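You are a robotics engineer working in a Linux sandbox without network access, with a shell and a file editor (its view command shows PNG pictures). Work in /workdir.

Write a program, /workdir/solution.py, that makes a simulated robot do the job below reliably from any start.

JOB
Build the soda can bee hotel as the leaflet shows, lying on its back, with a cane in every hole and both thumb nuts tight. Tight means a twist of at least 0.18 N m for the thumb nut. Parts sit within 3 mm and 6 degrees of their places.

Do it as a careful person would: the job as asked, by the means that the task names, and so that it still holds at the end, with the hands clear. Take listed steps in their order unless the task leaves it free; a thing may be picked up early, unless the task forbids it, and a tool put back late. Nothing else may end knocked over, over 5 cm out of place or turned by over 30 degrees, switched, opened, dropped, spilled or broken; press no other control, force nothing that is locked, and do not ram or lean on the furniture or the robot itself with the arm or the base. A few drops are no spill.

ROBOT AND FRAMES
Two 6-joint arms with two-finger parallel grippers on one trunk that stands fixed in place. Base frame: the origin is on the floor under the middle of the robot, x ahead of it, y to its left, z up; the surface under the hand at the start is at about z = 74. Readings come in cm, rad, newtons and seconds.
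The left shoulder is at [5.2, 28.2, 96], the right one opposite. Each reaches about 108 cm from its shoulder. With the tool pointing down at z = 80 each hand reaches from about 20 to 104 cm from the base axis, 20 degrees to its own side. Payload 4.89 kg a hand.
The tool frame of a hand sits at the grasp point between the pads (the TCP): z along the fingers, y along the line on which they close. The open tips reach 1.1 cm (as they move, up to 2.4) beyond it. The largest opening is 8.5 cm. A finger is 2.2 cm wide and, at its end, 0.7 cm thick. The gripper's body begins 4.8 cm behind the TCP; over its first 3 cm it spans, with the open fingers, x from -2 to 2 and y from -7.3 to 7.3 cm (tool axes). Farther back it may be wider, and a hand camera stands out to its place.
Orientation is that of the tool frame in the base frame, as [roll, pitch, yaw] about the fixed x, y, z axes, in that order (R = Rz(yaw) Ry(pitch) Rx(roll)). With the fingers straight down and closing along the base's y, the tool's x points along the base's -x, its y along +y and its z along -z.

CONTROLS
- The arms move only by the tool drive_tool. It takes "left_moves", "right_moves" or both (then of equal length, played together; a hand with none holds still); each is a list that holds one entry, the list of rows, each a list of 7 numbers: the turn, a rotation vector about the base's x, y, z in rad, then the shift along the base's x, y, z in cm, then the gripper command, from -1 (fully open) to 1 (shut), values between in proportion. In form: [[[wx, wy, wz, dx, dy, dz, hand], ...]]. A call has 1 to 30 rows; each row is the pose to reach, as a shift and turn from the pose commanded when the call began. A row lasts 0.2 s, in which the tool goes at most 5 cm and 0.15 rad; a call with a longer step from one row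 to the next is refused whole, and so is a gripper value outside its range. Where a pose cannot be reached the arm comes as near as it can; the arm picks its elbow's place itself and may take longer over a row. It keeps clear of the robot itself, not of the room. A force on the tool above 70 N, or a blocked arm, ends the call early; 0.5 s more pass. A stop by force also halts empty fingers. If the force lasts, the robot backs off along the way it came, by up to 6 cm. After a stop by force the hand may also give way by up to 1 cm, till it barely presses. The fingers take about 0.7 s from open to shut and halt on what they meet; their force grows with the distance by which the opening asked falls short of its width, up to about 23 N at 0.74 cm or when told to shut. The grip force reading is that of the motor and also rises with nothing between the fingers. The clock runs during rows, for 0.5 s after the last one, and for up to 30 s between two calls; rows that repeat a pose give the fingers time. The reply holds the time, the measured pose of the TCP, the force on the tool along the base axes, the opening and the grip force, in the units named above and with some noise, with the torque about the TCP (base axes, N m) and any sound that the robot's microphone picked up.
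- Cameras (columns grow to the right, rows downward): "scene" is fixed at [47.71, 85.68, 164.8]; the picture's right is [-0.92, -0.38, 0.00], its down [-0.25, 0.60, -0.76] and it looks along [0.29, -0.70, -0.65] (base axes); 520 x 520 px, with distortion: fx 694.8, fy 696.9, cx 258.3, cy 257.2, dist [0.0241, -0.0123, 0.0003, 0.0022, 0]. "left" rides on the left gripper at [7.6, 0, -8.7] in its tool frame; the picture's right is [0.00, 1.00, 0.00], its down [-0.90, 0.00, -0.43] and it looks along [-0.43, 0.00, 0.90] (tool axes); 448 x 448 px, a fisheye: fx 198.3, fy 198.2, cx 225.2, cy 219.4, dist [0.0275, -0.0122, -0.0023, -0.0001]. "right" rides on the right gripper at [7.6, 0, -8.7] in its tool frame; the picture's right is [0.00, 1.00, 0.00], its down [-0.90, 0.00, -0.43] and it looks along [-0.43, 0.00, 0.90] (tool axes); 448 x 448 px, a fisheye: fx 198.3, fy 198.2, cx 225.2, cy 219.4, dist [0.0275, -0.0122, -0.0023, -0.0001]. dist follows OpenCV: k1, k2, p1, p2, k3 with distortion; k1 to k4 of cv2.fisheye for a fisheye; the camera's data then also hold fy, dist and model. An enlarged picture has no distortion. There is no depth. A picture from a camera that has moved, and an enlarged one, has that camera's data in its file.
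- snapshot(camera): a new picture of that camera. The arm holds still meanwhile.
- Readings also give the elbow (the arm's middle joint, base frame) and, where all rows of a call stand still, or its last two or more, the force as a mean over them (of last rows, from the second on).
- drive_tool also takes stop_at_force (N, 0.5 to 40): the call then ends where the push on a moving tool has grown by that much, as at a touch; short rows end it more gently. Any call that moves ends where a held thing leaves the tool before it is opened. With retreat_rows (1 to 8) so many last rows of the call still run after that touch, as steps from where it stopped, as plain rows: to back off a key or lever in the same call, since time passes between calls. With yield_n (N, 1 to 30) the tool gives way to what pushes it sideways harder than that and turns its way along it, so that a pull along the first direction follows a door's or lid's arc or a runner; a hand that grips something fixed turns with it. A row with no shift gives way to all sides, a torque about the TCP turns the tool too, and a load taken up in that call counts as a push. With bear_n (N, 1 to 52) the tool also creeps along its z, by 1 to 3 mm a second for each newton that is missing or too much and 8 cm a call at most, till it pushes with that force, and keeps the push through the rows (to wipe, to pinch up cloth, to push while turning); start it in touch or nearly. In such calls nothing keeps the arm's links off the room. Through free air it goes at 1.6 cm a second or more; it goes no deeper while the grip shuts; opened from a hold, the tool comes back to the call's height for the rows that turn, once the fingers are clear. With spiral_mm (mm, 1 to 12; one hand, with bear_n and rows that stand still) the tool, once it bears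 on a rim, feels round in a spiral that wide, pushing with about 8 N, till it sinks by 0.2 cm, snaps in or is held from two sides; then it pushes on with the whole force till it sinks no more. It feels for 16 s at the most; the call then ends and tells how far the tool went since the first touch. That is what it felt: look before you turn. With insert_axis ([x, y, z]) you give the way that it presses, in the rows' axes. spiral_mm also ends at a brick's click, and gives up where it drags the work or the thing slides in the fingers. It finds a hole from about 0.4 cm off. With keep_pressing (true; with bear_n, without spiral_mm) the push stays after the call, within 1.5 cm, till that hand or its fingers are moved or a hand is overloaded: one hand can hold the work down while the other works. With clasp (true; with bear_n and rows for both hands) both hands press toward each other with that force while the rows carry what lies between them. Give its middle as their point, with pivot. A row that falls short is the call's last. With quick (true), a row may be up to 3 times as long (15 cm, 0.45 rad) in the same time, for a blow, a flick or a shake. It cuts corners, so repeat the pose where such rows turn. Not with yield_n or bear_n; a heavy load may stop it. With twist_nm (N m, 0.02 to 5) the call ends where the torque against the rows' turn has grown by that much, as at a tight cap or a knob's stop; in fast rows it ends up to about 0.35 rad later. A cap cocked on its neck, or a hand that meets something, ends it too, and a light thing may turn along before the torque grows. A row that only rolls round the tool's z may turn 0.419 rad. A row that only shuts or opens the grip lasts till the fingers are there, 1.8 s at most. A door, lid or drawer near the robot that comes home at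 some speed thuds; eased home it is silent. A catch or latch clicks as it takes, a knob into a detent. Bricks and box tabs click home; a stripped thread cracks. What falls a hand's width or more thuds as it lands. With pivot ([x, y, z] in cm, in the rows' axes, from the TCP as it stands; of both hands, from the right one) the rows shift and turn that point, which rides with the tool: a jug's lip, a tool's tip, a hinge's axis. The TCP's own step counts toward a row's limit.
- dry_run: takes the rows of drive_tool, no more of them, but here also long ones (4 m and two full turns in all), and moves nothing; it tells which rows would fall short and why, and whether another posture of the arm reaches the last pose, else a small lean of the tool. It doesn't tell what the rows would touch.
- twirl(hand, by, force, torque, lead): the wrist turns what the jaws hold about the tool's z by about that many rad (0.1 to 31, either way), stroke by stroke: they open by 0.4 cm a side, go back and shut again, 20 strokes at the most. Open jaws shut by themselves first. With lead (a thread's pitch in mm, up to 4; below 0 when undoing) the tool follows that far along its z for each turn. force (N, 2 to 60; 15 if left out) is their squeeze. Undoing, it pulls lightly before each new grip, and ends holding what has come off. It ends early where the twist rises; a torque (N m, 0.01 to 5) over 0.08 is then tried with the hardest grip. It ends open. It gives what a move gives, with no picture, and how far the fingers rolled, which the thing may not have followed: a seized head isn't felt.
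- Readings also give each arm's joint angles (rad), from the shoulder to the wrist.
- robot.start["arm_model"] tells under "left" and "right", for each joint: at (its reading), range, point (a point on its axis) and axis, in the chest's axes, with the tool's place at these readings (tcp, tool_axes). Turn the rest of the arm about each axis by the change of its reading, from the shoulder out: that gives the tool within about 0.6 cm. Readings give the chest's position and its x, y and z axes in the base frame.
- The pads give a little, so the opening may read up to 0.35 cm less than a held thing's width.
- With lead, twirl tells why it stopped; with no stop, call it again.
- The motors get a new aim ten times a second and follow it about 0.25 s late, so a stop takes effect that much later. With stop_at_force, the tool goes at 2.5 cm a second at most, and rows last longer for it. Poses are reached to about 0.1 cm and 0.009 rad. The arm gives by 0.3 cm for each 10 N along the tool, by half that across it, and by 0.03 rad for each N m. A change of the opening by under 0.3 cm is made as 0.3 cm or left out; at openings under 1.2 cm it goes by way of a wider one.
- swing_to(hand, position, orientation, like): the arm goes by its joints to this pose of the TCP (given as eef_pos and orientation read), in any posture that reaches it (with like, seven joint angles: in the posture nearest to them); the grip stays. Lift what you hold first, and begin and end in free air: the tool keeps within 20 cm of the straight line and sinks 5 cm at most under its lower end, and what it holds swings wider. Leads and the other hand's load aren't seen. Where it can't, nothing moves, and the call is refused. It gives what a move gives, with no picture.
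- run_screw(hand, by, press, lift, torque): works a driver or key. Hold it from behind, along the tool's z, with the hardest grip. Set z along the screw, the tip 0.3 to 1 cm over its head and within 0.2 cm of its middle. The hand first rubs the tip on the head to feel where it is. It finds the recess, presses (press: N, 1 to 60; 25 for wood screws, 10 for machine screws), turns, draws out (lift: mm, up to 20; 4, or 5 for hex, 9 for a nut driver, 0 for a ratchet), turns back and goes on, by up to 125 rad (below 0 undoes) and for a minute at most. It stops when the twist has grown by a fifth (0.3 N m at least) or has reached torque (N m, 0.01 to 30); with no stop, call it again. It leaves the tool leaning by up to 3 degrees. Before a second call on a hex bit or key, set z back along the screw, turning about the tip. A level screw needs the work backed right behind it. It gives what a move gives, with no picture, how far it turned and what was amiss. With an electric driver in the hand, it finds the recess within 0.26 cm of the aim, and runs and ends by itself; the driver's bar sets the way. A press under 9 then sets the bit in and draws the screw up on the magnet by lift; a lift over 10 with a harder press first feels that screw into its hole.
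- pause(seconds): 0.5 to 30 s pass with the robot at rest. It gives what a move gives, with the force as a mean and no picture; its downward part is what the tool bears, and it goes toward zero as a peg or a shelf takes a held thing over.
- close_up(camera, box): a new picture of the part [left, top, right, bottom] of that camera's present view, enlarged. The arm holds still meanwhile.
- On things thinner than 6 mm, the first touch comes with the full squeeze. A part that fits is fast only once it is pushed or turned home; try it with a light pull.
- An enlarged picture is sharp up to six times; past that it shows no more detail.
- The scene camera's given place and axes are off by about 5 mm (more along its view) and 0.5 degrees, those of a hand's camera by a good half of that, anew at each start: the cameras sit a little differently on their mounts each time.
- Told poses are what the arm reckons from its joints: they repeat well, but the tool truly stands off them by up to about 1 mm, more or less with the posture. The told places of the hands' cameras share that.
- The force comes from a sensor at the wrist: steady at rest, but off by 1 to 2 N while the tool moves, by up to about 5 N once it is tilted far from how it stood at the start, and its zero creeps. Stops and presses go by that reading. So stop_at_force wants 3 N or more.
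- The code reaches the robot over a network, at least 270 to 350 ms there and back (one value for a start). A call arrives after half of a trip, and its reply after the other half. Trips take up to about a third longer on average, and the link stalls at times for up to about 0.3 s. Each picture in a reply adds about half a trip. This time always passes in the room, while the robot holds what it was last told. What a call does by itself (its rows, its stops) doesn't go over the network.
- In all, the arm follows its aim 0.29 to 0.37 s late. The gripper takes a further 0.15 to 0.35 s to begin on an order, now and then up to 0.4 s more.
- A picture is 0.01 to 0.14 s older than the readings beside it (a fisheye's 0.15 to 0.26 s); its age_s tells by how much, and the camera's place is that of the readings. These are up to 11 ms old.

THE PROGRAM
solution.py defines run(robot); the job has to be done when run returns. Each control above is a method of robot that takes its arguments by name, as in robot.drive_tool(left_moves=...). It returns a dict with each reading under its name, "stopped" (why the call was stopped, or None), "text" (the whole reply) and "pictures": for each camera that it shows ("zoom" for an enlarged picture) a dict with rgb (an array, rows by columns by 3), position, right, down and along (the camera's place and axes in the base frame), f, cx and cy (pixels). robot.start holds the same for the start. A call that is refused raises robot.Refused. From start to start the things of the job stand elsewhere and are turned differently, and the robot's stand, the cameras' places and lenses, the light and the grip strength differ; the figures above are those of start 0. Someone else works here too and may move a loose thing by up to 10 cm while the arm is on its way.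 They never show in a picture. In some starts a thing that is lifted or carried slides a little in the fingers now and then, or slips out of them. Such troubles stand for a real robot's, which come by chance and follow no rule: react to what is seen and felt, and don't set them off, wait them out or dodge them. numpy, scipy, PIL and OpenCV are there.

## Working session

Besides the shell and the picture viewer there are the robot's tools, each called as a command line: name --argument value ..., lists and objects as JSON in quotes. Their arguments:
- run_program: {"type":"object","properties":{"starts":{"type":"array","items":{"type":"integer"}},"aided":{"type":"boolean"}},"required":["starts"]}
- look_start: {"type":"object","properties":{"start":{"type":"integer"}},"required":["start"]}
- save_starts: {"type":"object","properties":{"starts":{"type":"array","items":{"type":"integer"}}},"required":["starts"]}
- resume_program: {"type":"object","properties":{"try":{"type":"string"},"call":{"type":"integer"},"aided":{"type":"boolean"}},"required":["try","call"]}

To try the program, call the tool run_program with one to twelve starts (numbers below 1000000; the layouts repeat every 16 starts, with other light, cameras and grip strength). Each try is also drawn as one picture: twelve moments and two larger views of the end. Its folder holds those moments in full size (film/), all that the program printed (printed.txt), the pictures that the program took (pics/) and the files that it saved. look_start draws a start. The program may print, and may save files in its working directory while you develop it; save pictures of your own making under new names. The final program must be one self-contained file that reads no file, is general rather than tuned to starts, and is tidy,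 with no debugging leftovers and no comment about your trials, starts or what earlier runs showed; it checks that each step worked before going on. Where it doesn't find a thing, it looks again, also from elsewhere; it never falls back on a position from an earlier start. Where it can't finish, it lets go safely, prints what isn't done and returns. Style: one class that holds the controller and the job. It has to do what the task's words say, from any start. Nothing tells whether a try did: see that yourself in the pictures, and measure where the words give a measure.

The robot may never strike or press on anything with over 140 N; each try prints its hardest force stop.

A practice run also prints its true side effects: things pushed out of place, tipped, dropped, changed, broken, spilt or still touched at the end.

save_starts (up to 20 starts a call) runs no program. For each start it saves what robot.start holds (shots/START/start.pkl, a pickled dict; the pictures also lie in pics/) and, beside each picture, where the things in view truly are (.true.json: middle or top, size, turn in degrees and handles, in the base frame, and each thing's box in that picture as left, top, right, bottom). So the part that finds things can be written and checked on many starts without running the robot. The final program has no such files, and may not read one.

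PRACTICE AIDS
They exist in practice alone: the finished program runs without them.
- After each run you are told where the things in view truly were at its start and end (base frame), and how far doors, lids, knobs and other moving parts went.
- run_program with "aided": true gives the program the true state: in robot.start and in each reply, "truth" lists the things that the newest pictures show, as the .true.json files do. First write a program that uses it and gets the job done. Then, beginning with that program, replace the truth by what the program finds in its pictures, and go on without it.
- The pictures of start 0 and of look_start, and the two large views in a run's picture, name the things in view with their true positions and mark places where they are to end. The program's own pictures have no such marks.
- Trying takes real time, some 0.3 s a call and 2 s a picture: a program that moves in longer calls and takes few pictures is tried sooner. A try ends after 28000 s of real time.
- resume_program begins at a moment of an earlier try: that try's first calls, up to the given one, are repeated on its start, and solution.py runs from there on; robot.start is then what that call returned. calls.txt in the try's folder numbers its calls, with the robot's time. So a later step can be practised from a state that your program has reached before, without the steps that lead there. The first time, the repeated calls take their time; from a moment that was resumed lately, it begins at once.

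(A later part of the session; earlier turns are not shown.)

```bash
cd /workdir; cat src/2_arm.py; cat src/3_eyes.py
```

```text
class BeeHotelBuilder:
    """The controller of both arms, their cameras and the job itself."""

    def __init__(self, robot):
        self.robot = robot
        self.reading = dict(robot.start)
        self.arms = {hand: self.measure_arm(hand) for hand in HANDS}
        self.grip = dict.fromkeys(HANDS, -1.0)
        self.lens, self.mount = {}, {}
        self.camera_fix = {hand: np.eye(4) for hand in HANDS}
        self.things, self.board = [], None
        self.bench, self.clutter, self.steps = None, np.zeros((0, 3)), []

    # ---------------------------------------------------------------- arms

    def measure_arm(self, hand):
        """The arm's base and the link lengths that bound its reach."""
        arm = self.robot.start["arm_model"][hand]
        point, axis = np.array(arm["point"]), np.array(arm["axis"])
        wrist = point[6] + axis[6] * ((point[5] - point[6]) @ axis[6])
        span = sum(norm(np.cross(point[b] - point[a], axis[1])) for a, b in ((1, 3), (3, 4)))
        return SimpleNamespace(base=point[0] + self.reading["chest position"], span=span,
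                               offset=(wrist - point[0]) @ axis[1], link=norm(wrist - point[5]),
                               tool=norm(wrist - arm["tcp"]))

    def posture(self, hand, pose):
        """For tool poses: the reach to spare, the arm's heading and the last joint's roll."""
        arm = self.arms[hand]
        wrist = pose[..., :3, 3] - arm.tool * pose[..., :3, 2] - arm.base
        heading = np.arctan2(wrist[..., 1], wrist[..., 0]) - np.arcsin(
            np.clip(arm.offset / norm(wrist[..., :2], axis=-1), -1, 1))
        across = np.stack([-np.sin(heading), np.cos(heading), 0 * heading], -1)
        link = np.cross(pose[..., :3, 2], across)
        link /= norm(link, axis=-1, keepdims=True)
        spare = arm.span - norm(wrist - arm.offset * across - arm.link * link, axis=-1)
        roll = np.arctan2(-(pose[..., :3, 1] * link).sum(-1), -(pose[..., :3, 0] * link).sum(-1))
        return spare, heading, roll

    def call(self, name, **arguments):
        reply = getattr(self.robot, name)(**arguments)
        self.reading.update(reply)
        return reply

    def tool(self, hand):
        return frame(self.reading[hand + "_eef_pos"],
                     Rotation.from_euler("xyz", self.reading[hand + "_orientation"]).as_matrix())

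    def gap(self, hand):
        return self.reading[hand + "_finger_gap"]

    def drive(self, hand, rows, **options):
        """Plays rows of turn and shift; tells why they were stopped, if they were."""
        rows = [[*map(float, row), self.grip[hand]] for row in rows]
        return self.call("drive_tool", **{hand + "_moves": [rows]}, **options)["stopped"]

    def set_grip(self, gap, hand):
        self.grip[hand] = float(np.clip(1 - gap / 4.25, -1, 1))

    def jaws(self, hand, gap):
        self.set_grip(gap, hand)
        self.drive(hand, [np.zeros(6)])

    def between(self, hand, start, end, pace):
        """Poses from start to end, eased at both, that keep the last joint within its range."""
        tilts, yaws = [], []
        for pose in (start, end):
            axis = np.cross([0, 0, -1], pose[:3, 2])
            tilts.append(axis * np.arctan2(norm(axis), -pose[2, 2]) / max(norm(axis), 1e-9))
            yaws.append(yaw_of(rot(-tilts[-1]) @ pose[:3, :3] @ DOWN))
        _, heading, roll = self.posture(hand, np.array([start, end]))
        expected = (heading + roll)[1] - (heading + roll)[0]
        turn, tilt, shift = expected + wrap(yaws[1] - yaws[0] - expected), tilts[1] - tilts[0], (end - start)[:3, 3]
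        needed = max(norm(shift) / pace, (abs(turn) + norm(tilt)) / 0.14)
        speeds = np.array([0.4])
        while speeds.sum() < needed:
            count = np.arange(1, len(speeds) + 2)
            speeds = np.minimum(1, 0.4 * np.minimum(count, count[::-1]))
        return [frame(start[:3, 3] + share * shift,
                      rot(tilts[0] + share * tilt) @ rot([0, 0, yaws[0] + share * turn]) @ DOWN)
                for share in np.cumsum(speeds) / speeds.sum()]

    def move(self, hand, *waypoints, pace=3.5, **options):
        """Goes through the waypoints at pace cm a row; tells why it was stopped, if it was."""
        base, poses = self.tool(hand), []
        for start, end in zip((base,) + waypoints, waypoints):
            poses += self.between(hand, start, end, pace)
        poses.append(poses[-1])
        while poses:
            rows, last = [], base
            while poses and len(rows) < 30 and norm(rotvec(last[:3, :3] @ base[:3, :3].T)) < 2.9:
                last = poses.pop(0)
                rows.append(np.r_[rotvec(last[:3, :3] @ base[:3, :3].T), (last - base)[:3, 3]])
            stopped = self.drive(hand, rows, **options)
            if stopped:
                return stopped
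            base = last
        return None

    def wrist(self, hand):
        """How far the last joint has turned from its middle, clockwise as seen from behind the hand."""
        return -self.posture(hand, self.tool(hand))[2]

    def roll(self, hand, angle, rate=0.4, rise=0.0, **options):
        """Turns the hand about its own axis, anticlockwise as seen from behind it."""
        count = int(np.clip(np.ceil(abs(angle) / rate), 1, 28))
        axis = -self.tool(hand)[:3, 2]
        shares = np.minimum(1, np.arange(0 if rise else 1, count + 2) / count)
        return self.drive(hand, [np.r_[axis * angle * share, 0, 0, rise] for share in shares], **options)

    def load(self, hand):
        return next((thing for thing in self.things if thing.parent == hand), None)

    def aloft(self, hand, pose):
        """The pose raised to travelling height, and leant as far as the reach asks."""
        points = [(x, y, 2.4) for x in (-1.1, 1.1) for y in (-5, 5)] + [(10.8, 0, -7.4)]
        load = self.load(hand)
        if load:
            points = np.vstack([points, carry(load.local, MODELS[load.kind].points)])
        across = np.cross(pose[:3, 3] - self.arms[hand].base, [0, 0, 1])
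        for lean in np.arange(0, 0.8, 0.05):
            raised = frame(pose[:3, 3], rot(across / norm(across) * lean) @ pose[:3, :3])
            raised[2, 3] += max(0, TRAVEL - carry(raised, points)[:, 2].min())
            if self.posture(hand, raised)[0] > 1.0:
                break
        return raised

    def travel(self, hand, goal, rise=0.0):
        """Goes up, across and down to the goal, with the other hand out of the way."""
        self.park(HANDS[hand == HANDS[0]])
        return self.fly(hand, goal, rise)

    def fly(self, hand, goal, rise=0.0):
        free = flat(z=rise) @ self.tool(hand)
        route, last = [], self.tool(hand)
        for pose in (free, self.aloft(hand, free), self.aloft(hand, goal)):
            if not np.allclose(pose, last, atol=0.02) and not np.allclose(pose, goal, atol=0.02):
                route.append(pose)
                last = pose
        return self.move(hand, *route, goal)

    def park(self, hand):
        home = hand_pose(self.arms[hand].base + (46, 0, 10))
        if norm((self.tool(hand) - home)[:3, 3]) > 1:
            self.fly(hand, home)

    # ---------------------------------------------------------------- things

    def add(self, kind, local, parent=None):
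        """A thing whose pose is given in its parent's frame: another thing's, a hand's or the base's."""
        thing = SimpleNamespace(kind=kind, local=local, parent=parent, number=len(self.things))
        self.things.append(thing)
        return thing

    def pose(self, thing, tools=None):
        if thing.parent is None:
            return thing.local
        if thing.parent in HANDS:
            return (tools or {}).get(thing.parent, self.tool(thing.parent)) @ thing.local
        return self.pose(thing.parent, tools) @ thing.local

    def children(self, thing):
        return [other for other in self.things if other.parent is thing]

    def family(self, thing):
        """The thing and what it holds, each with its pose in the thing's frame."""
        return [(thing, np.eye(4))] + [(child, child.local) for child in self.children(thing)]

    def points(self, things):
        return np.vstack([np.zeros((0, 3))] + [carry(self.pose(thing), MODELS[thing.kind].points) for thing in things])

    # ---------------------------------------------------------------- pictures

    @staticmethod
    def told_camera(picture):
        axes = np.array([picture["right"], picture["down"], picture["along"]]).T
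        return frame(picture["position"], Rotation.from_matrix(axes).as_matrix())

    def learn_cameras(self):
        self.call("pause", seconds=0.5)
        for hand in HANDS:
            self.lens[hand] = self.robot.snapshot(camera=hand)["pictures"][hand]
            self.mount[hand] = inv(self.tool(hand)) @ self.told_camera(self.lens[hand])

    def camera(self, picture):
        return picture.told @ self.camera_fix[picture.hand]

    def shoot(self, hand, points, border=1.0):
        """A close-up from the hand's camera that holds the points with a border around them."""
        seen = carry(inv(self.tool(hand) @ self.mount[hand] @ self.camera_fix[hand]), points)
        depth = seen[:, 2:].clip(3)
        low = ((seen[:, :2] - border) / depth).min(0).clip(-1.1, 0.9)
        high = ((seen[:, :2] + border) / depth).max(0).clip(-0.9, 1.1)
        half = max((high - low).max() / 2, 0.17)
        lens = self.lens[hand]
        matrix = np.array([[lens["f"], 0, lens["cx"]], [0, lens["fy"], lens["cy"]], [0, 0, 1]])
        corners = cv2.fisheye.distortPoints(((low + high) / 2 + oblong(half, half))[None], matrix,
                                            np.array(lens["dist"], float))[0]
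        box = np.clip(np.round(np.sort(corners, 0)[1:3].ravel()), 0, len(lens["rgb"]) - 1)
        zoom = self.robot.close_up(camera=hand, box=[int(value) for value in box])["pictures"]["zoom"]
        told = self.told_camera(zoom)
        return SimpleNamespace(hand=hand, told=told, tool=told @ inv(self.mount[hand]), gap=self.gap(hand),
                               f=zoom["f"], centre=np.array([zoom["cx"], zoom["cy"]]), colours=None, ridges=None,
                               image=cv2.GaussianBlur(zoom["rgb"].astype(np.float32), (0, 0), 0.9))

    @staticmethod
    def pixels(picture, seen):
        return seen[..., :2] / seen[..., 2:].clip(0.5) * picture.f + picture.centre

    @staticmethod
    def sample(image, pixels):
        pixels = pixels.astype(np.float32)
        return cv2.remap(image, pixels[..., 0], pixels[..., 1], cv2.INTER_LINEAR)

    @staticmethod
    def colour_maps(picture):
        """How much each pixel is of each colour, judged against the grey of the table."""
        if picture.colours is None:
            red, green, blue = np.moveaxis(picture.image + 8, -1, 0)
            redder, bluer = np.log(red / green), np.log(blue / green)
            table = (abs(redder - 0.03) < 0.12) & (abs(bluer + 0.05) < 0.14) & (green > 90)
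            if not table.any():
                table = green > 0
            redder, bluer = redder - np.median(redder[table]), bluer - np.median(bluer[table])
            light = green / np.median(green[table])
            colour = ramp(np.hypot(redder, bluer), 0.12, 0.22)
            is_red = ramp(redder, 0.36, 0.48)
            picture.colours = {
                "colour": colour, "grey": 1 - colour, "red": is_red, "teal": ramp(-redder, 0.18, 0.32),
                "warm": ramp(-bluer, 0.12, 0.22) * (1 - is_red),
                "yellow": ramp(-bluer - 1.4 * abs(redder), 0.1, 0.25),
                "dark": ramp(-light, -0.6, -0.45) * ramp(bluer, -0.2, -0.1) * ramp(redder, -0.4, -0.3)}
        return picture.colours

    @staticmethod
    def ridge_maps(picture):
        """Edge strength across eight directions, saturating a little above the picture's grain."""
        if picture.ridges is None:
            down, right = np.gradient(picture.image, axis=(0, 1))
            picture.grain = 2.5 * np.median(np.sqrt((down ** 2 + right ** 2).sum(2) / 2)) + 1.0
            angles = np.arange(8, dtype=np.float32) * np.float32(np.pi / 8)
            strength = np.array([norm(np.cos(a) * right + np.sin(a) * down, axis=2) for a in angles]) ** 2
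            strength /= strength + np.float32(2 * picture.grain) ** 2
            picture.ridges = strength - 0.5 * np.roll(strength, 4, 0)
        return picture.ridges

    # ---------------------------------------------------------------- measuring

    def visible_edges(self, thing, picture, whole):
        """The edge samples of a thing, in its own frame, that the picture can show."""
        tools = {picture.hand: picture.tool}
        pose, camera = self.pose(thing, tools), self.camera(picture)
        edges = []
        for member, local in self.family(thing)[:None if whole else 1]:
            shape, eye = MODELS[member.kind], (inv(pose @ local) @ camera)[:3, 3]
            samples = np.vstack([shape.edges] + [flanks(rod, eye) for rod in shape.rods])
            edges.append(np.c_[carry(local, samples[:, :3]), samples[:, 3:] @ local[:3, :3].T])
        edges = np.vstack(edges)
        points = carry(pose, edges[:, :3])
        pixels = self.pixels(picture, carry(inv(camera), points))
        inside = ((pixels > 4) & (pixels < np.array(picture.image.shape[1::-1]) - 5)).all(1)
        solids = [carry_solids(self.pose(other, tools), MODELS[other.kind].solids) for other in self.things]
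        solids.append(carry_solids(picture.tool, gripper_solids(picture.gap)[:-1]))
        return edges[inside][~hidden(points[inside], camera[:3, 3], np.vstack(solids))]

    def linearise(self, picture, pivot, edges):
        """For edges given in the pivot's frame: their pixels and normals, and how far a twist of the
        pivot or of the camera moves them along those normals."""
        view = inv(self.camera(picture)) @ pivot
        seen = carry(view, edges[:, :3])
        pixels = self.pixels(picture, seen)
        tangent = self.pixels(picture, carry(view, edges[:, :3] + 0.01 * edges[:, 3:])) - pixels
        normal = np.c_[-tangent[:, 1], tangent[:, 0]] / norm(tangent, axis=1).clip(1e-9)[:, None]
        pull = np.c_[normal, -(normal * seen[:, :2]).sum(1) / seen[:, 2]] * picture.f / seen[:, 2:]
        local = pull @ view[:3, :3]
        return pixels, normal, np.c_[local, np.cross(edges[:, :3], local), -pull, -np.cross(seen, pull)]

    def nearest_edges(self, picture, pixels, normal, window):
        """How far along each normal the picture has an edge, and how far that can be trusted."""
        self.ridge_maps(picture)
        steps = np.arange(-window - 1, window + 1.01, 0.5)
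        line = pixels[:, None] + steps[:, None] * normal[:, None]
        beside = 1.5 * np.c_[-normal[:, 1], normal[:, 0]][:, None]
        profile = sum(self.sample(picture.image, line + k * beside) for k in (-1, 0, 1)) / 3
        slope = norm(profile[:, 2:] - profile[:, :-2], axis=2)
        before, middle, after, steps = slope[:, :-2], slope[:, 1:-1], slope[:, 2:], steps[2:-2]
        merit = ((middle > before) & (middle >= after)) * np.sqrt(middle) * np.exp(-(steps / window) ** 2)
        best = np.arange(len(merit)), merit.argmax(1)
        bend = np.minimum(before[best] - 2 * middle[best] + after[best], -1e-6)
        offset = steps[best[1]] + np.clip(0.25 * (before[best] - after[best]) / bend, -0.25, 0.25)
        return offset, (merit[best] > 0) * ramp(middle[best] / picture.grain, 0.7, 2.5)

    def fit(self, thing, pictures, spread, whole=True, camera_spread=np.zeros(6)):
        """Moves a thing until its edges lie on those in the pictures; gives the share that do.

        spread tells how far off it may be, as a twist about its middle in the base's axes, or about
        the pads in the tool's axes for a held thing. With camera_spread the camera's mounting is
        corrected as well, beginning with what each picture says by itself.
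        """
        hand = pictures[0].hand
        start = self.pose(thing, {hand: pictures[0].tool})
        parent, fix = start @ inv(thing.local), self.camera_fix[hand]
        pivot = frame(carry(start, MODELS[thing.kind].middle))
        if thing.parent in HANDS:
            pivot = parent @ flat(z=HANDLING[thing.kind].inset)
        inner, spread, change = inv(pivot) @ start, np.r_[spread, camera_spread] + 1e-6, np.zeros(12)

        def place():
            thing.local = inv(parent) @ pivot @ twist(change[:6]) @ inner
            self.camera_fix[hand] = fix @ twist(change[6:])
            return pivot @ twist(change[:6])

        def look():
            found = [(picture, self.visible_edges(thing, picture, whole)) for picture in pictures]
            return [(picture, np.c_[carry(inner, edges[:, :3]), edges[:, 3:] @ inner[:3, :3].T])
                    for picture, edges in found if len(edges) >= 12]

        windows = (40, 7, 5, 4, 3, 2, 2) if np.any(camera_spread) else (4, 3, 2, 2)
        views = look()
        if views and not np.any(camera_spread):
            change[:6] = self.sweep(views, pivot, 2.5 * spread[:6])
        for window in windows:
            now = place()
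            views = look() if window in (7, 4, 3) else views
            if not views:
                return 0.0
            rows, offsets, trust = [], [], []
            for picture, edges in views:
                pixels, normal, jacobian = self.linearise(picture, now, edges)
                coarse = max(1.0, np.median(norm(jacobian[:, 6:8], axis=1)) / 45)
                offset, weight = self.nearest_edges(picture, pixels, normal, window * coarse)
                if window == 40:
                    offset = jacobian[:, :6] @ self.sweep([(picture, edges)], now, 2.5 * spread[:6] + spread[6:])
                rows, offsets, trust = rows + [jacobian / coarse], offsets + [offset / coarse], trust + [weight]
            weights = np.concatenate([weight * min(2, 150 / len(weight)) for weight in trust])
            jacobian, offset, step = np.vstack(rows), np.concatenate(offsets), np.zeros(12)
            for _ in range(4):
                weight = weights / (1 + ((offset - jacobian @ step) / (window / 4)) ** 2)
                step = np.linalg.solve(jacobian.T @ (jacobian * weight[:, None]) + np.diag(spread ** -2),
                                       jacobian.T @ (weight * offset) - change / spread ** 2)
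            change += step
        place()
        return float(np.mean((abs(offset - jacobian @ step) < 1.3) * np.minimum(1, 2 * np.concatenate(trust))))

    def sweep(self, views, pivot, reach):
        """The twist within reach that lays the most edges on the pictures', from ever finer grids."""
        views = [(picture, edges[::1 + len(edges) * len(views) // 500]) for picture, edges in views]
        lines = [self.linearise(picture, pivot, edges) for picture, edges in views]
        jacobian = np.vstack([line[2][:, :6] for line in lines])
        _, gains, axes = np.linalg.svd(jacobian * reach / np.sqrt(len(jacobian)), full_matrices=False)
        best, spans = np.zeros(6), gains
        for _ in range(6):
            if spans.max() < 1.5:
                break
            step = next(step for step in np.geomspace(0.8, 2 * spans.max(), 50)
                        if np.prod(2 * np.round(spans / step) + 1) <= 2500)
            counts = np.round(spans / step)
            grid = np.stack(np.meshgrid(*[np.arange(-n, n + 1) * step for n in counts]), -1).reshape(-1, 6)
            twists = best + (grid / gains.clip(1e-9)) @ axes * reach
            score = 0
            for (picture, edges), (_, normal, _) in zip(views, lines):
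                maps = np.array([cv2.GaussianBlur(one, (0, 0), 0.7 * step) for one in self.ridge_maps(picture)])
                seen = carry(inv(self.camera(picture)) @ pivot @ twist(twists), edges[:, :3])
                at = np.round(self.pixels(picture, seen)).astype(int).clip(0, np.array(maps.shape[:0:-1]) - 1)
                direction = np.round(np.arctan2(normal[:, 1], normal[:, 0]) * 8 / np.pi).astype(int) % 8
                score = score + maps[direction, at[..., 1], at[..., 0]].sum(1)
            best = twists[np.argmax(score * (1 - 0.04 * ((twists / reach) ** 2).sum(1)))]
            spans = np.minimum(spans, 1.2 * step)
        return best

    def refit(self, thing, pictures, spread, whole=True, needed=SEEN):
        """Fits a thing, and leaves it where it was unless the pictures show it."""
        before = thing.local
        if self.fit(thing, pictures, spread, whole) >= needed:
            return True
        thing.local = before
        return False

    # ---------------------------------------------------------------- searching

    CELL, CORNER, CELLS = 0.4, np.array([44.0, -58.0]), (180, 260)

    def cell_places(self, z=0.0):
        x, y = np.meshgrid(*[np.arange(count) * self.CELL for count in self.CELLS], indexing="ij")
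        return np.stack([x + self.CORNER[0], y + self.CORNER[1], np.full(x.shape, TABLE + z)], -1)

    def plan_views(self, pictures, colour, z):
        """Each picture's map of a colour laid on the plane z above the table, and where it sees that plane."""
        maps, valid = [], []
        for picture in pictures:
            if not hasattr(picture, "clear"):
                rows, columns = np.mgrid[:picture.image.shape[0]:4, :picture.image.shape[1]:4] + 1.5
                rays = np.c_[(np.c_[columns.ravel(), rows.ravel()] - picture.centre) / picture.f, np.ones(rows.size)]
                camera = inv(picture.tool) @ self.camera(picture)
                covered = hidden(carry(camera, 30 * rays), camera[:3, 3], gripper_solids(picture.gap)[:-1])
                picture.clear = cv2.resize(cv2.erode(np.float32(~covered).reshape(rows.shape), np.ones((3, 3))),
                                           picture.image.shape[1::-1])
            pixels = self.pixels(picture, carry(inv(self.camera(picture)), self.cell_places(z)))
            maps.append(self.sample(self.colour_maps(picture)[colour], pixels))
            valid.append(self.sample(picture.clear, pixels) > 0.99)
        return np.array(maps), np.array(valid)

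    def candidates(self, thing, pictures, rest, count):
        """The likeliest poses of a thing that rests on the table, judged by its colours."""
        groups = {}
        for member, local in self.family(thing):
            for colour, points in MODELS[member.kind].colours.items():
                groups.setdefault((member.kind, colour), []).append(carry(rest @ local, points))
        groups[None, "grey"] = [MODELS[thing.kind].around]
        layers, pad = {}, 40
        turns = MODELS[thing.kind].turns
        yaws = np.arange(0, 2 * np.pi / turns, np.pi / 36) if turns <= 2 else np.zeros(1)
        scores = np.ones((len(yaws),) + self.CELLS, np.float32)
        for (_, colour), points in groups.items():
            points = np.vstack(points)
            levels = np.round(points[:, 2] * 2) / 2
            for level in set(levels) - {level for name, level in layers if name == colour}:
                maps, valid = self.plan_views(pictures, colour, level)
                layers[colour, level] = np.pad(np.float32(((maps * valid).sum(0) + 0.03) / (valid.sum(0) + 0.1)), pad)
            for score, yaw in zip(scores, yaws):
                cells = np.round(carry(flat(yaw=yaw), points)[:, :2] / self.CELL).astype(int) + pad
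                score *= sum(layers[colour, level][i:i + self.CELLS[0], j:j + self.CELLS[1]]
                             for (i, j), level in zip(cells, levels)) / len(points)
        places, found = self.cell_places(), []
        scores[:, self.taken(places, thing)] = 0
        for _ in range(count):
            k, i, j = np.unravel_index(scores.argmax(), scores.shape)
            found.append((scores[k, i, j] ** (1 / len(groups)), flat(*places[i, j], yaws[k]) @ rest))
            near = norm(places - places[i, j], axis=-1) < 2.5
            scores[(abs(wrap(yaws - yaws[k])) < 0.5)[:, None, None] & near] = 0
        return found

    def taken(self, places, thing):
        """Which places on the table lie under something other than this thing."""
        feet = [carry_solids(other.local, MODELS[other.kind].solids[0]) for other in self.things
                if other is not thing and other.parent is None]
        return outside(places * (1, 1, 0) + (0, 0, TABLE + 0.7), feet + [prism(oblong(1, 1), 0, 1)]) < 0

    def search(self, thing, pictures, rest=np.eye(4)):
        """Looks for a thing all over the table; tells whether it was found."""
        best, before, shape = (0.0, thing.local), thing.local, MODELS[thing.kind]
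        for likeness, thing.local in self.candidates(thing, pictures, rest, 6):
            if likeness > 0.4:
                for slack in (0.7, 0.3):
                    share = self.fit(thing, pictures, (slack, slack, 0.03, 0, 0, 0.08 * slack * (shape.turns <= 2)))
                if share > 0.45 and share * likeness > best[0] and not self.taken(carry(thing.local, shape.middle), thing):
                    best = share * likeness, thing.local
        thing.local = best[1]
        return best[1] is not before

    def survey(self, again=0):
        """Pictures of the whole table from four places, which differ with each new attempt."""
        pictures = []
        for hand, side in zip(HANDS, (-1, 1)):
            if self.load(hand):
                continue
            self.set_grip(8.5, hand)
            for x, y in ((66, 25), (73, 4)):
                place = np.array([x + 4 * np.sin(2.0 * again), side * (y + 4 * np.sin(1.3 * again)), TABLE + 34])
                self.travel(hand, hand_pose(place, 0.0, 0.15))
                for shift in (-13, 13):
                    middle = np.array([79, place[1] + shift, TABLE])
                    pictures.append(self.shoot(hand, middle + np.c_[oblong(25, 15), np.full(4, 3)], 0))
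        return pictures
```

```bash
cd /workdir; cat src/4_job.py
```

```text
    # ---------------------------------------------------------------- finding the parts

    def locate(self, things, pictures=None):
        """Searches the table for these things, from other places again while one is missing."""
        missing = list(things)
        for again in range(3):
            pictures = self.survey(again) if again or not pictures else pictures
            for thing in missing:
                thing.local = NOWHERE
            missing = [thing for thing in missing if not self.search(thing, pictures)]
            if not missing:
                return pictures
        raise RuntimeError("cannot find the " + missing[0].kind)

    def calibrate(self, hand):
        """Finds how the hand's camera truly sits, from pictures of the back board at several rolls."""
        base, middle = self.arms[hand].base, carry(self.board.local, (0, 4, 0))
        way = (middle - base)[:2]
        place = base[:2] + way * min(1, 83 / norm(way))
        heading = self.posture(hand, hand_pose((*place, TRAVEL)))[1]
        pictures = []
        for roll, height in ((-2.4, 8), (-1.2, 4), (0, 8), (1.2, 4), (2.4, 8)):
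            self.travel(hand, hand_pose((*place, TRAVEL + height), heading + roll))
            pictures.append(self.shoot(hand, self.points([self.board])))
        fix = self.camera_fix[hand]
        self.level(self.board)
        self.fit(self.board, pictures[2:3], (0.8, 0.8, 0, 0, 0, 0.04))
        for slack in (1, 0.3):
            share = self.fit(self.board, pictures, (0.3, 0.3, 0, 0, 0, 0.02),
                             camera_spread=slack * np.repeat([0.3, 0.006], 3))
        if share < SEEN:
            self.camera_fix[hand] = fix
        return share >= SEEN

    def find_parts(self):
        self.learn_cameras()
        self.board = self.add("back board", flat())
        pictures = self.locate([self.board])
        for hand in HANDS:
            for _ in range(3):
                if self.calibrate(hand):
                    break
                pictures = self.locate([self.board])
        rack, holder, *loose = [self.add(kind, flat()) for kind in (
            "roof rack", "cane holder", "face plate", "can sleeve", "thumb nut", "thumb nut")]
        for y in (-2.5, 2.5):
            self.add("roof board", flat(0, y, 0.5), rack)
        for x, y in HOLDER_HOLES:
            self.add("cane", flat(x, y, 0.5), holder)
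        self.locate([rack, holder] + loose, pictures)
        self.map_bench(pictures)

    def map_bench(self, pictures):
        """Notes the stretch of table that the parts span, the leaflet's side of it and dark things nearby."""
        points = self.points(self.things)[:, :2]
        self.bench = points[ConvexHull(points).vertices]
        clutter = []
        for start, end in zip(self.bench, np.roll(self.bench, -1, 0)):
            out = np.array([end[1] - start[1], start[0] - end[0]]) / norm(end - start)
            if out[0] > 0.5:
                clutter += [(*(at + out * (2.5 + 0.42 * z)), TABLE + z) for z in range(2, 28, 2)
                            for at in np.linspace(start, end, 1 + int(norm(end - start) / 2))]
        for z in (4, 6, 7.5):
            dark, valid = self.plan_views(pictures, "dark", z)
            solid = np.uint8((valid.sum(0) >= 2) & ((dark * valid).sum(0) > 0.8 * valid.sum(0)))
            solid = cv2.morphologyEx(solid, cv2.MORPH_OPEN, np.ones((2, 2)))[::2, ::2] > 0
            for low in (z, z - 3):
                clutter += list(self.cell_places(low)[::2, ::2][solid])
        self.clutter = np.reshape(clutter, (-1, 3))

    @staticmethod
    def level(thing):
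        thing.local = flat(*thing.local[:2, 3], TABLE, yaw_of(thing.local))

    def spot(self, hand, thing, slack=0.4, spread=(0.1, 0.1, 0.03)):
        """Measures a thing anew from where the hand is, and first whatever it stands on."""
        chain = [thing]
        while chain[0].parent is not None:
            chain.insert(0, chain[0].parent)
        pictures = [self.shoot(hand, self.points([chain[0], thing]))]
        if thing.parent is not None:
            pictures.append(self.shoot(hand, self.points([thing])))
        self.level(chain[0])
        turn = 0.08 * slack * (MODELS[chain[0].kind].turns <= 2)
        seen = self.refit(chain[0], pictures, (slack, slack, 0.03, 0, 0, turn), chain[0] is not self.board)
        if seen and thing.parent is not None:
            turn = 0.01 * (MODELS[thing.kind].turns <= 2)
            seen = self.refit(thing, pictures, (*spread, 0.015, 0.015, turn), False)
        return seen

    # ---------------------------------------------------------------- planning

    def obstacles(self, but):
        return np.vstack([self.clutter, self.points(
            thing for thing in self.things if thing is not but and thing.parent not in HANDS)])

    def reach_cost(self, hand, poses):
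        spare, _, roll = self.posture(hand, poses)
        spare = np.minimum(spare, self.posture(hand, flat(z=3) @ poses)[0])
        return (0.1 * np.maximum(0, 6 - spare) ** 2 + 30 * (spare < 0.5)
                + 0.15 * roll ** 2 + 30 * (abs(roll) > ROLL_LIMIT))

    @staticmethod
    def crowding_cost(poses, gap, obstacles):
        middle = poses[..., :3, 3].reshape(-1, 3).mean(0)
        near = obstacles[(norm((obstacles - middle)[:, :2], axis=1) < 20) & (obstacles[:, 2] > middle[2] - 4)]
        solids = gripper_solids(gap)
        room = [outside(carry(inv(pose), near), solids).min(initial=9) for pose in poses.reshape(-1, 4, 4)]
        room = np.reshape(room, poses.shape[:-2])
        return 2 * np.maximum(0, 1.2 - room) ** 2 + 8 * ramp(-room, -0.3, 0.2)

    def plan(self, part, seat):
        """The best free hand and grasp to bring a part to a seat."""
        way, plans = HANDLING[part.kind], []
        obstacles = self.obstacles(None if part is self.board else part)
        picks, places = self.pose(part) @ way.grasps, seat @ way.grasps
        pick_room = self.crowding_cost(picks, way.opening, obstacles)
        place_room = 0 if part is self.board else self.crowding_cost(
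            flat(z=way.hold) @ places, way.width + 1.0, obstacles)
        for hand in (hand for hand in HANDS if not self.load(hand)):
            pick, place = self.reach_cost(hand, picks) + pick_room, self.reach_cost(hand, places) + place_room
            costs = pick[:, :, None] + place[:, None, :] + (2 * way.leans ** 2 - 0.5 * way.leans)[:, None, None]
            if part is self.board:
                costs = costs + 99 * (1 - np.eye(4))
            best = np.unravel_index(costs.argmin(), costs.shape)
            plans.append(SimpleNamespace(cost=costs.min(), hand=hand, grasp=way.grasps[best[:2]]))
        return min(plans, key=lambda plan: plan.cost)

    def best_turn(self, hand, step):
        """How to turn the held part about its own axis, so that the hand has reach and room at the seat."""
        way, turns = HANDLING[step.kind], spins(HANDLING[step.kind].grasps.shape[1])
        places = flat(z=way.hold) @ self.pose(step.on) @ step.seat @ turns @ inv(step.part.local)
        return turns[np.argmin(self.reach_cost(hand, places)
                               + self.crowding_cost(places, way.width + 1.0, self.obstacles(step.part)))]

    def strain(self, step, board_poses):
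        """How far a step's seat would lie beyond the easy reach of the hands that can bring its part."""
        reach = HANDLING[step.kind].reach
        seat = carry(board_poses, (inv(self.board.local) @ self.pose(step.on) @ step.seat)[:3, 3])
        hands = [step.part.parent] if step.part.parent in HANDS else HANDS
        bases = np.array([self.arms[hand].base for hand in hands])
        fetch = norm((bases - self.pose(step.part)[:3, 3])[:, :2], axis=1)
        return np.min([norm((seat - base)[..., :2], axis=-1) for base in bases[fetch <= max(reach, fetch.min())]],
                      0) - reach

    def board_goal(self, steps):
        """Where to slide the back board so that the steps are in reach, by a clear way over the bench."""
        centre = self.board.local @ flat(y=4)
        shifts = np.stack(np.meshgrid(np.arange(-16, 5.0), np.arange(-14, 15.0), np.arange(-0.6, 0.61, 0.15)),
                          -1).reshape(-1, 3)

        def slid(shift):
            turned = rot(shift * (0, 0, 1)) @ centre[:3, :3]
            return frame(centre[:3, 3] + shift * (1, 1, 0), turned) @ flat(y=-4)

        goals = slid(shifts)
        costs = 0.05 * norm(shifts * (1, 1, 14), axis=1)
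        for step in steps:
            costs += (1 if step is steps[0] else 0.05) * np.maximum(0, self.strain(step, goals) + 1.5) ** 2
        others = np.vstack([self.clutter[self.clutter[:, 2] < TABLE + 5], self.points(
            thing for thing in self.things if self.root(thing) is not self.board)]) * (1, 1, 0)
        body, rim = [prism(PENTAGON, -1e3, 1e3)], np.c_[PENTAGON, np.zeros(5)]
        bench = ConvexHull(self.bench).equations

        def room(pose):
            beyond = (carry(pose, rim)[:, :2] @ bench[:, :2].T + bench[:, 2]).max()
            return min(outside(carry(inv(pose), others), body).min(), 2.2 - beyond)

        least = min(1.0, room(self.board.local) - 0.1)
        for k in np.argsort(costs):
            if all(room(slid(shifts[k] * share)) >= least for share in np.arange(1, 0, -0.125)):
                return goals[k]

    @staticmethod
    def root(thing):
        while thing.parent is not None and thing.parent not in HANDS:
            thing = thing.parent
        return thing

    # ---------------------------------------------------------------- handling

    def take(self, part, plan):
        """Closes a hand on a part, looking at it from above and again between the open fingers."""
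        hand, way = plan.hand, HANDLING[part.kind]
        self.set_grip(way.opening, hand)
        self.travel(hand, self.aloft(hand, flat(z=4) @ self.pose(part) @ plan.grasp))
        if not self.spot(hand, part):
            raise RuntimeError(f"the {part.kind} is not where it was")
        goal = self.pose(part) @ plan.grasp
        above = max(1.0, self.points([part])[:, 2].max() + 3.2 - goal[2, 3])
        if self.move(hand, flat(z=above) @ goal) or not self.spot(hand, part, 0.15):
            raise RuntimeError(f"the {part.kind} is not where it was")
        if self.move(hand, self.pose(part) @ plan.grasp, pace=0.4, stop_at_force=6):
            raise RuntimeError(f"the way to the {part.kind} is blocked")
        self.jaws(hand, way.closed)
        if not self.holds(hand, part):
            raise RuntimeError(f"the fingers missed the {part.kind}")

    def holds(self, hand, part):
        return abs(self.gap(hand) - HANDLING[part.kind].width) < 0.4 and self.reading[hand + "_finger_force"] > 4

    def attach(self, thing, parent):
        pose = self.pose(thing)
        thing.parent, thing.local = parent, np.eye(4)
        thing.local = inv(self.pose(thing)) @ pose

    def pick_up(self, step):
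        part = step.part
        plan = self.plan(part, self.pose(step.on) @ step.seat)
        self.take(part, plan)
        step.source = part.parent, part.local
        off = inv(self.tool(plan.hand)) @ self.pose(part) @ plan.grasp
        part.gripped = twist(np.r_[off[:3, 3], rotvec(off[:3, :3])] * (1, 0, 1, 0, 1, 0)) @ inv(plan.grasp)
        part.parent, part.local = plan.hand, part.gripped
        self.rise(plan.hand, 3.2)
        self.check_load(plan.hand)

    def check_load(self, hand, pictures=None):
        """Makes sure that the part is still held, measures how it sits in the fingers and notes it if it has slid."""
        part, fits = self.load(hand), []
        if not self.holds(hand, part):
            raise RuntimeError(f"the {part.kind} has slipped out")
        pictures = pictures or [self.shoot(hand, self.points([part]))]
        spin = 0.006 * (MODELS[part.kind].turns <= 2)
        for across, along, swing in ((0.05, 0.04, 0.025), (0.3, 0.5, 0.12)):
            part.local = part.gripped
            fits.append((self.fit(part, pictures, (across, 0.04, along, 0.008, swing, spin), False), part.local))
        if fits[1][0] > max(SEEN, fits[0][0] + 0.08):
            part.gripped = fits[1][1]
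        part.local = fits[0][1] if fits[0][0] > max(SEEN, fits[1][0] - 0.08) else part.gripped

    def rise(self, hand, height):
        self.move(hand, flat(z=height) @ self.tool(hand), pace=1.2)

    def slide_board(self, goal):
        """Draws the back board over the table by its ridge post."""
        plan = self.plan(self.board, goal)
        self.take(self.board, plan)
        hold = inv(self.board.local) @ self.tool(plan.hand)
        self.move(plan.hand, flat(z=0.05) @ goal @ hold, pace=0.35, stop_at_force=12)
        self.board.local = self.tool(plan.hand) @ inv(hold)
        self.jaws(plan.hand, HANDLING["back board"].opening)
        self.rise(plan.hand, 5.5)
        if not self.spot(plan.hand, self.board):
            raise RuntimeError("the back board is not where it was drawn to")

    def make_room(self, steps):
        if self.strain(steps[0], self.board.local) > 0:
            goal = self.board_goal(steps)
            if self.strain(steps[0], goal) < self.strain(steps[0], self.board.local) - 0.7:
                self.slide_board(goal)

    def sight(self, hand, step):
        """Measures the seat and the held part in the same pictures."""
        part, seat = self.load(hand), self.pose(step.on) @ step.seat
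        near = carry(flat(z=HANDLING[part.kind].entry) @ seat, MODELS[part.kind].points * (1, 1, 0))
        pictures = [self.shoot(hand, self.points([self.board])),
                    self.shoot(hand, np.vstack([self.points([part]), near]))]
        self.check_load(hand, pictures)
        self.level(self.board)
        if not self.refit(self.board, pictures, (0.25, 0.25, 0.03, 0, 0, 0.02), False):
            raise RuntimeError("the back board is not where it was")
        if step.on is not self.board:
            self.refit(step.on, pictures, (0.04, 0.04, 0.01, 0, 0, 0.005), False)

    def over_seat(self, hand, step, height, lean=np.eye(4), rigid=False):
        """The tool's pose with the held part this high over its seat. The arm cannot make very small
        turns, so these are left out, and with rigid all of them: then the part is centred at the rim."""
        now, anchor = self.pose(step.part), (0, 0, max(0, HANDLING[step.kind].entry - height))
        place = flat(z=height) @ self.pose(step.on) @ step.seat @ lean @ step.turn
        off = rotvec(place[:3, :3] @ now[:3, :3].T)
        if rigid or (norm(off[:2]) < 0.012 and abs(off[2]) < (0.006 if MODELS[step.kind].turns <= 2 else 0.05)):
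            return frame(carry(place, anchor) - carry(now, anchor)) @ self.tool(hand)
        return place @ inv(step.part.local)

    def height_over_seat(self, step):
        return (self.pose(step.part) - self.pose(step.on) @ step.seat)[2, 3]

    def ease_roof(self, hand, step):
        """Presses lightly while the roof board's low corner slides into the slot and on to its end, then rights
        the board against that end. Tells how far the hand sank."""
        along, across, to_eave, _ = stage = ROOF_START
        seat, tool = flat(z=HANDLING[step.kind].entry) @ self.board.local @ step.seat, self.tool(hand)
        grip = inv(seat @ roof_lean(step.side, *stage)) @ tool
        for times, stages in (((0, 8, 11, 27), [(along, across, to_eave, 0.12)] * 2 + [(along, 0, 0.15, 0.04)]),
                              ((0, 16, 23, 26), [(0, 0, 0.35, 0.03)] * 2 + [(0, 0, 0.2, 0)])):
            path = np.transpose([np.interp(range(31), times, column) for column in np.transpose([stage] + stages)])
            poses = [seat @ roof_lean(step.side, *at) @ grip for at in path]
            self.drive(hand, [np.r_[rotvec(pose[:3, :3] @ poses[0][:3, :3].T), (pose - poses[0])[:3, 3]]
                              for pose in poses[1:]], bear_n=5, insert_axis=[0, 0, -1])
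            stage = stages[-1]
        return (tool - self.tool(hand))[2, 3]

    def set_in(self, hand, step):
        """Lines the held part up over its seat and lowers it under a force guard."""
        way, roof, step.turn = HANDLING[step.kind], step.kind == "roof board", self.best_turn(hand, step)
        lean = roof_lean(step.side, *ROOF_START) if roof else np.eye(4)
        aside = flat(0.55 * step.side * roof) @ lean
        self.travel(hand, self.aloft(hand, self.over_seat(hand, step, way.hover, aside)))
        self.sight(hand, step)
        if roof:
            self.move(hand, self.over_seat(hand, step, RIDGE_Z + 0.5 - FLOOR_Z, aside))
            self.sight(hand, step)
        if self.move(hand, self.over_seat(hand, step, way.hover + 0.2, aside), pace=0.5, stop_at_force=5):
            raise RuntimeError(f"the way to the {step.kind}'s seat is blocked")
        for attempt in range(6):
            aim = flat(*0.05 * bool(attempt) * np.array([np.cos(2.4 * attempt), np.sin(2.4 * attempt)])) @ lean
            self.sight(hand, step)
            for tries in range(4):
                goal = self.over_seat(hand, step, way.hover, aim, tries > 1)
                if np.allclose(goal[:2], self.tool(hand)[:2], 0, [1e-4, 1e-4, 1e-4, way.play]):
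                    break
                self.move(hand, flat(z=0.4) @ goal, goal, pace=1.0)
                if tries == 0:
                    self.sight(hand, step)
            stopped = self.move(hand, self.over_seat(hand, step, way.entry - 0.7, aim, True), pace=0.12, stop_at_force=4)
            sunk = self.ease_roof(hand, step) if roof else 0.0
            if not roof and not stopped:
                self.move(hand, self.over_seat(hand, step, way.hold or -0.2, aim, True), pace=0.3, stop_at_force=5)
            self.check_load(hand)
            if self.height_over_seat(step) < way.hold + way.short or sunk > 1.1:
                return
            self.move(hand, flat(z=way.hover + 0.4 - self.height_over_seat(step)) @ self.tool(hand), pace=0.5)
        raise RuntimeError(f"the {step.kind} does not go in")

    def spin(self, hand, angle):
        """Turns a loose nut by an angle, then opens, winds back by a full stroke and grips it again."""
        way, axis = HANDLING["thumb nut"], self.tool(hand)[:3, 2]
        ahead = np.linspace(0, angle, 1 + int(np.ceil(angle / 0.415)))
        back = np.linspace(angle, angle - STROKE, 14)
        sink = THREAD_PITCH * angle / (2 * np.pi)
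        turns = [(turn, way.closed) for turn in ahead] + [(turn, way.width + 1.1) for turn in back]
        turns.append((back[-1], way.closed))
        self.call("drive_tool", **{hand + "_moves": [[[*map(float, axis * turn), 0, 0, -sink, 1 - gap / 4.25]
                                                      for turn, gap in turns]]})

    def tighten(self, hand, push, seated):
        """One stroke on a nut, bearing down so that the board stays put. Gives the highest torque felt
        and whether the pads slid down to the plate, where they would feign a torque."""
        idle, top = self.reading[hand + "_moment"][2], self.tool(hand)[2, 3]
        press, torques = dict(bear_n=push, keep_pressing=True), [0.0]
        for _ in range(14):
            if seated:
                self.roll(hand, -0.15 if torques[-1] < 0.1 else -0.07, **press)
            else:
                seated = self.roll(hand, self.wrist(hand) - 2.2, 0.2, twist_nm=0.08, **press)
            if top - self.tool(hand)[2, 3] > 0.8:
                return max(torques), True
            torques.append(self.reading[hand + "_moment"][2] - idle)
            seated = seated or torques[-1] > 0.06
            stalled = len(torques) > 4 and max(torques[-3:]) < max(torques[:-3]) + 0.02
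            if not seated or stalled or torques[-1] >= NUT_TORQUE or self.wrist(hand) > ROLL_LIMIT:
                break
        return max(torques), False

    def spin_down(self, hand):
        """Spins a nut that has just been set on its stud most of the way down."""
        for angle in [float(np.clip(STROKE / 2 - self.wrist(hand), 0.1, STROKE))] + [STROKE] * 5:
            self.spin(hand, angle)

    def screw(self, hand, step):
        """Takes a nut on its stud anew for each stroke until it is tight."""
        nut, way, stud = step.part, HANDLING[step.kind], step.seat[:2, 3]
        push, highest, enough = self.reading[hand + "_finger_force"] / 3, 0.0, NUT_TORQUE
        self.jaws(hand, way.width + 1.2)
        for _ in range(12):
            self.roll(hand, self.wrist(hand) + 2.8, rise=0.8)
            nut.local = flat(*stud, nut.local[2, 3])
            if not self.spot(hand, nut, 0.3, (0.03, 0.03, 0.25)):
                raise RuntimeError("the thumb nut is not on its stud")
            height = max(NUT_Z + 0.1, nut.local[2, 3] - 0.1) + 0.2 + way.grasps[0, 0, 2, 3]
            self.move(hand, frame(carry(self.board.local, (*stud, height)) - self.tool(hand)[:3, 3]) @ self.tool(hand))
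            self.jaws(hand, way.closed)
            torque, slid = self.tighten(hand, push, highest > 0.12)
            self.set_grip(way.width + 1.2, hand)
            self.drive(hand, [(0, 0, 0, 0, 0, 0.5)] * 4)
            highest, push = max(highest, torque), push * (0.7 if slid else 1.2 if torque > 0.12 else 1)
            if highest >= enough:
                print(f"thumb nut tightened to {highest:.2f} N m")
                return
            enough = max(0.21, enough - 0.03 * (highest > 0.12))
        raise RuntimeError("the thumb nut does not tighten")

    def misfit(self, step):
        """How far a part is from its seat, as a share of what can be told apart from being in it."""
        off = inv(self.pose(step.on) @ step.seat) @ self.pose(step.part)
        shift = carry(off, MODELS[step.kind].middle) - MODELS[step.kind].middle
        return max(norm(shift[:2]) / 0.45, abs(shift[2]) / 0.35, np.arccos(min(1, off[2, 2])) / 0.1)

    def fit_part(self, step):
        """Does whatever a step still needs, and looks whether its part then sits as it should."""
        part, nut = step.part, step.kind == "thumb nut"
        if part.parent is not step.on or (self.misfit(step) > 1 and not nut):
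            if part.parent not in HANDS:
                self.pick_up(step)
            hand = part.parent
            self.set_in(hand, step)
            self.attach(part, step.on)
            if nut:
                self.spin_down(hand)
                part.local = flat(z=0.1) @ step.seat
        else:
            plan = self.plan(part, self.pose(part))
            hand = plan.hand
            self.take(part, plan)
        if nut:
            self.screw(hand, step)
        else:
            self.jaws(hand, HANDLING[step.kind].width + 1.0)
        self.rise(hand, 4)
        part.local = step.seat.copy()
        if not self.spot(hand, part, 0.15, (0.06, 0.06, 0.15)) or self.misfit(step) > 1:
            raise RuntimeError(f"the {step.kind} is not in its seat")

    def back_off(self):
        """Lifts the hands that are down among the parts, opening those that are not carrying one."""
        for hand in HANDS:
            if self.tool(hand)[2, 3] < TRAVEL + 4:
                if not self.load(hand):
                    self.jaws(hand, min(8.5, self.gap(hand) + 1.0))
                self.rise(hand, 4)

    def find_again(self, step, pictures):
        """Looks for a step's part where it came from, in its seat and all over the table."""
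        part = step.part
        turn = 0.02 * (MODELS[part.kind].turns <= 2)
        for part.parent, part.local in (step.source, (step.on, step.seat)):
            if self.refit(part, pictures, (0.12, 0.12, 0.03 if part.parent is None else 0.5, 0.02, 0.02, turn), False):
                return True
        part.parent, part.local = None, NOWHERE
        return self.search(part, pictures)

    def recover(self, step):
        """After a mishap: frees the hands and finds out where things are now."""
        part = step.part
        carried = part.parent in HANDS and self.holds(part.parent, part)
        if not carried:
            part.parent, part.local = None, NOWHERE
        self.back_off()
        for again in range(3):
            pictures = self.survey(again)
            for thing in [self.board] if carried else self.things:
                spread = (0.3, 0.3, 0.03, 0, 0, 0.02 * (MODELS[thing.kind].turns <= 2))
                if thing.parent is None and thing is not part and not self.refit(thing, pictures, spread):
                    self.search(thing, pictures)
            if carried or self.find_again(step, pictures):
                return
        raise RuntimeError(f"cannot find the {part.kind}")

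    # ---------------------------------------------------------------- the job

    def list_steps(self):
        """The leaflet's steps in order, each a part and its seat on the board or on the face plate."""
        def parts(kind):
            return [thing for thing in self.things if thing.kind == kind]

        def add(kind, seats, on=self.board):
            for part, seat in zip(parts(kind), seats):
                self.steps.append(SimpleNamespace(kind=kind, part=part, seat=seat, on=on, side=np.sign(seat[0, 3]),
                                                  source=(part.parent, part.local), done=False))

        add("can sleeve", [flat(z=FLOOR_Z)])
        add("face plate", [flat(z=PLATE_Z)])
        add("thumb nut", [flat(side * STUD_X, 0, NUT_Z) for side in (-1, 1)])
        add("cane", [flat(x, y, CAN_FLOOR_Z - PLATE_Z) for x, y in HOLES], parts("face plate")[0])
        add("roof board", [flat(*slope_point(side, 7.31, 1.08), FLOOR_Z, -side * np.pi / 4) for side in (-1, 1)])

    def build(self):
        if not self.steps:
            self.find_parts()
            self.list_steps()
        for index, step in enumerate(self.steps):
            for attempt in range(4):
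                try:
                    if not step.done:
                        self.make_room(self.steps[index:])
                        self.fit_part(step)
                        step.done = True
                except RuntimeError:
                    if attempt == 3:
                        raise
                    self.recover(step)
        for hand in HANDS:
            self.park(hand)


def run(robot):
    BeeHotelBuilder(robot).build()
```

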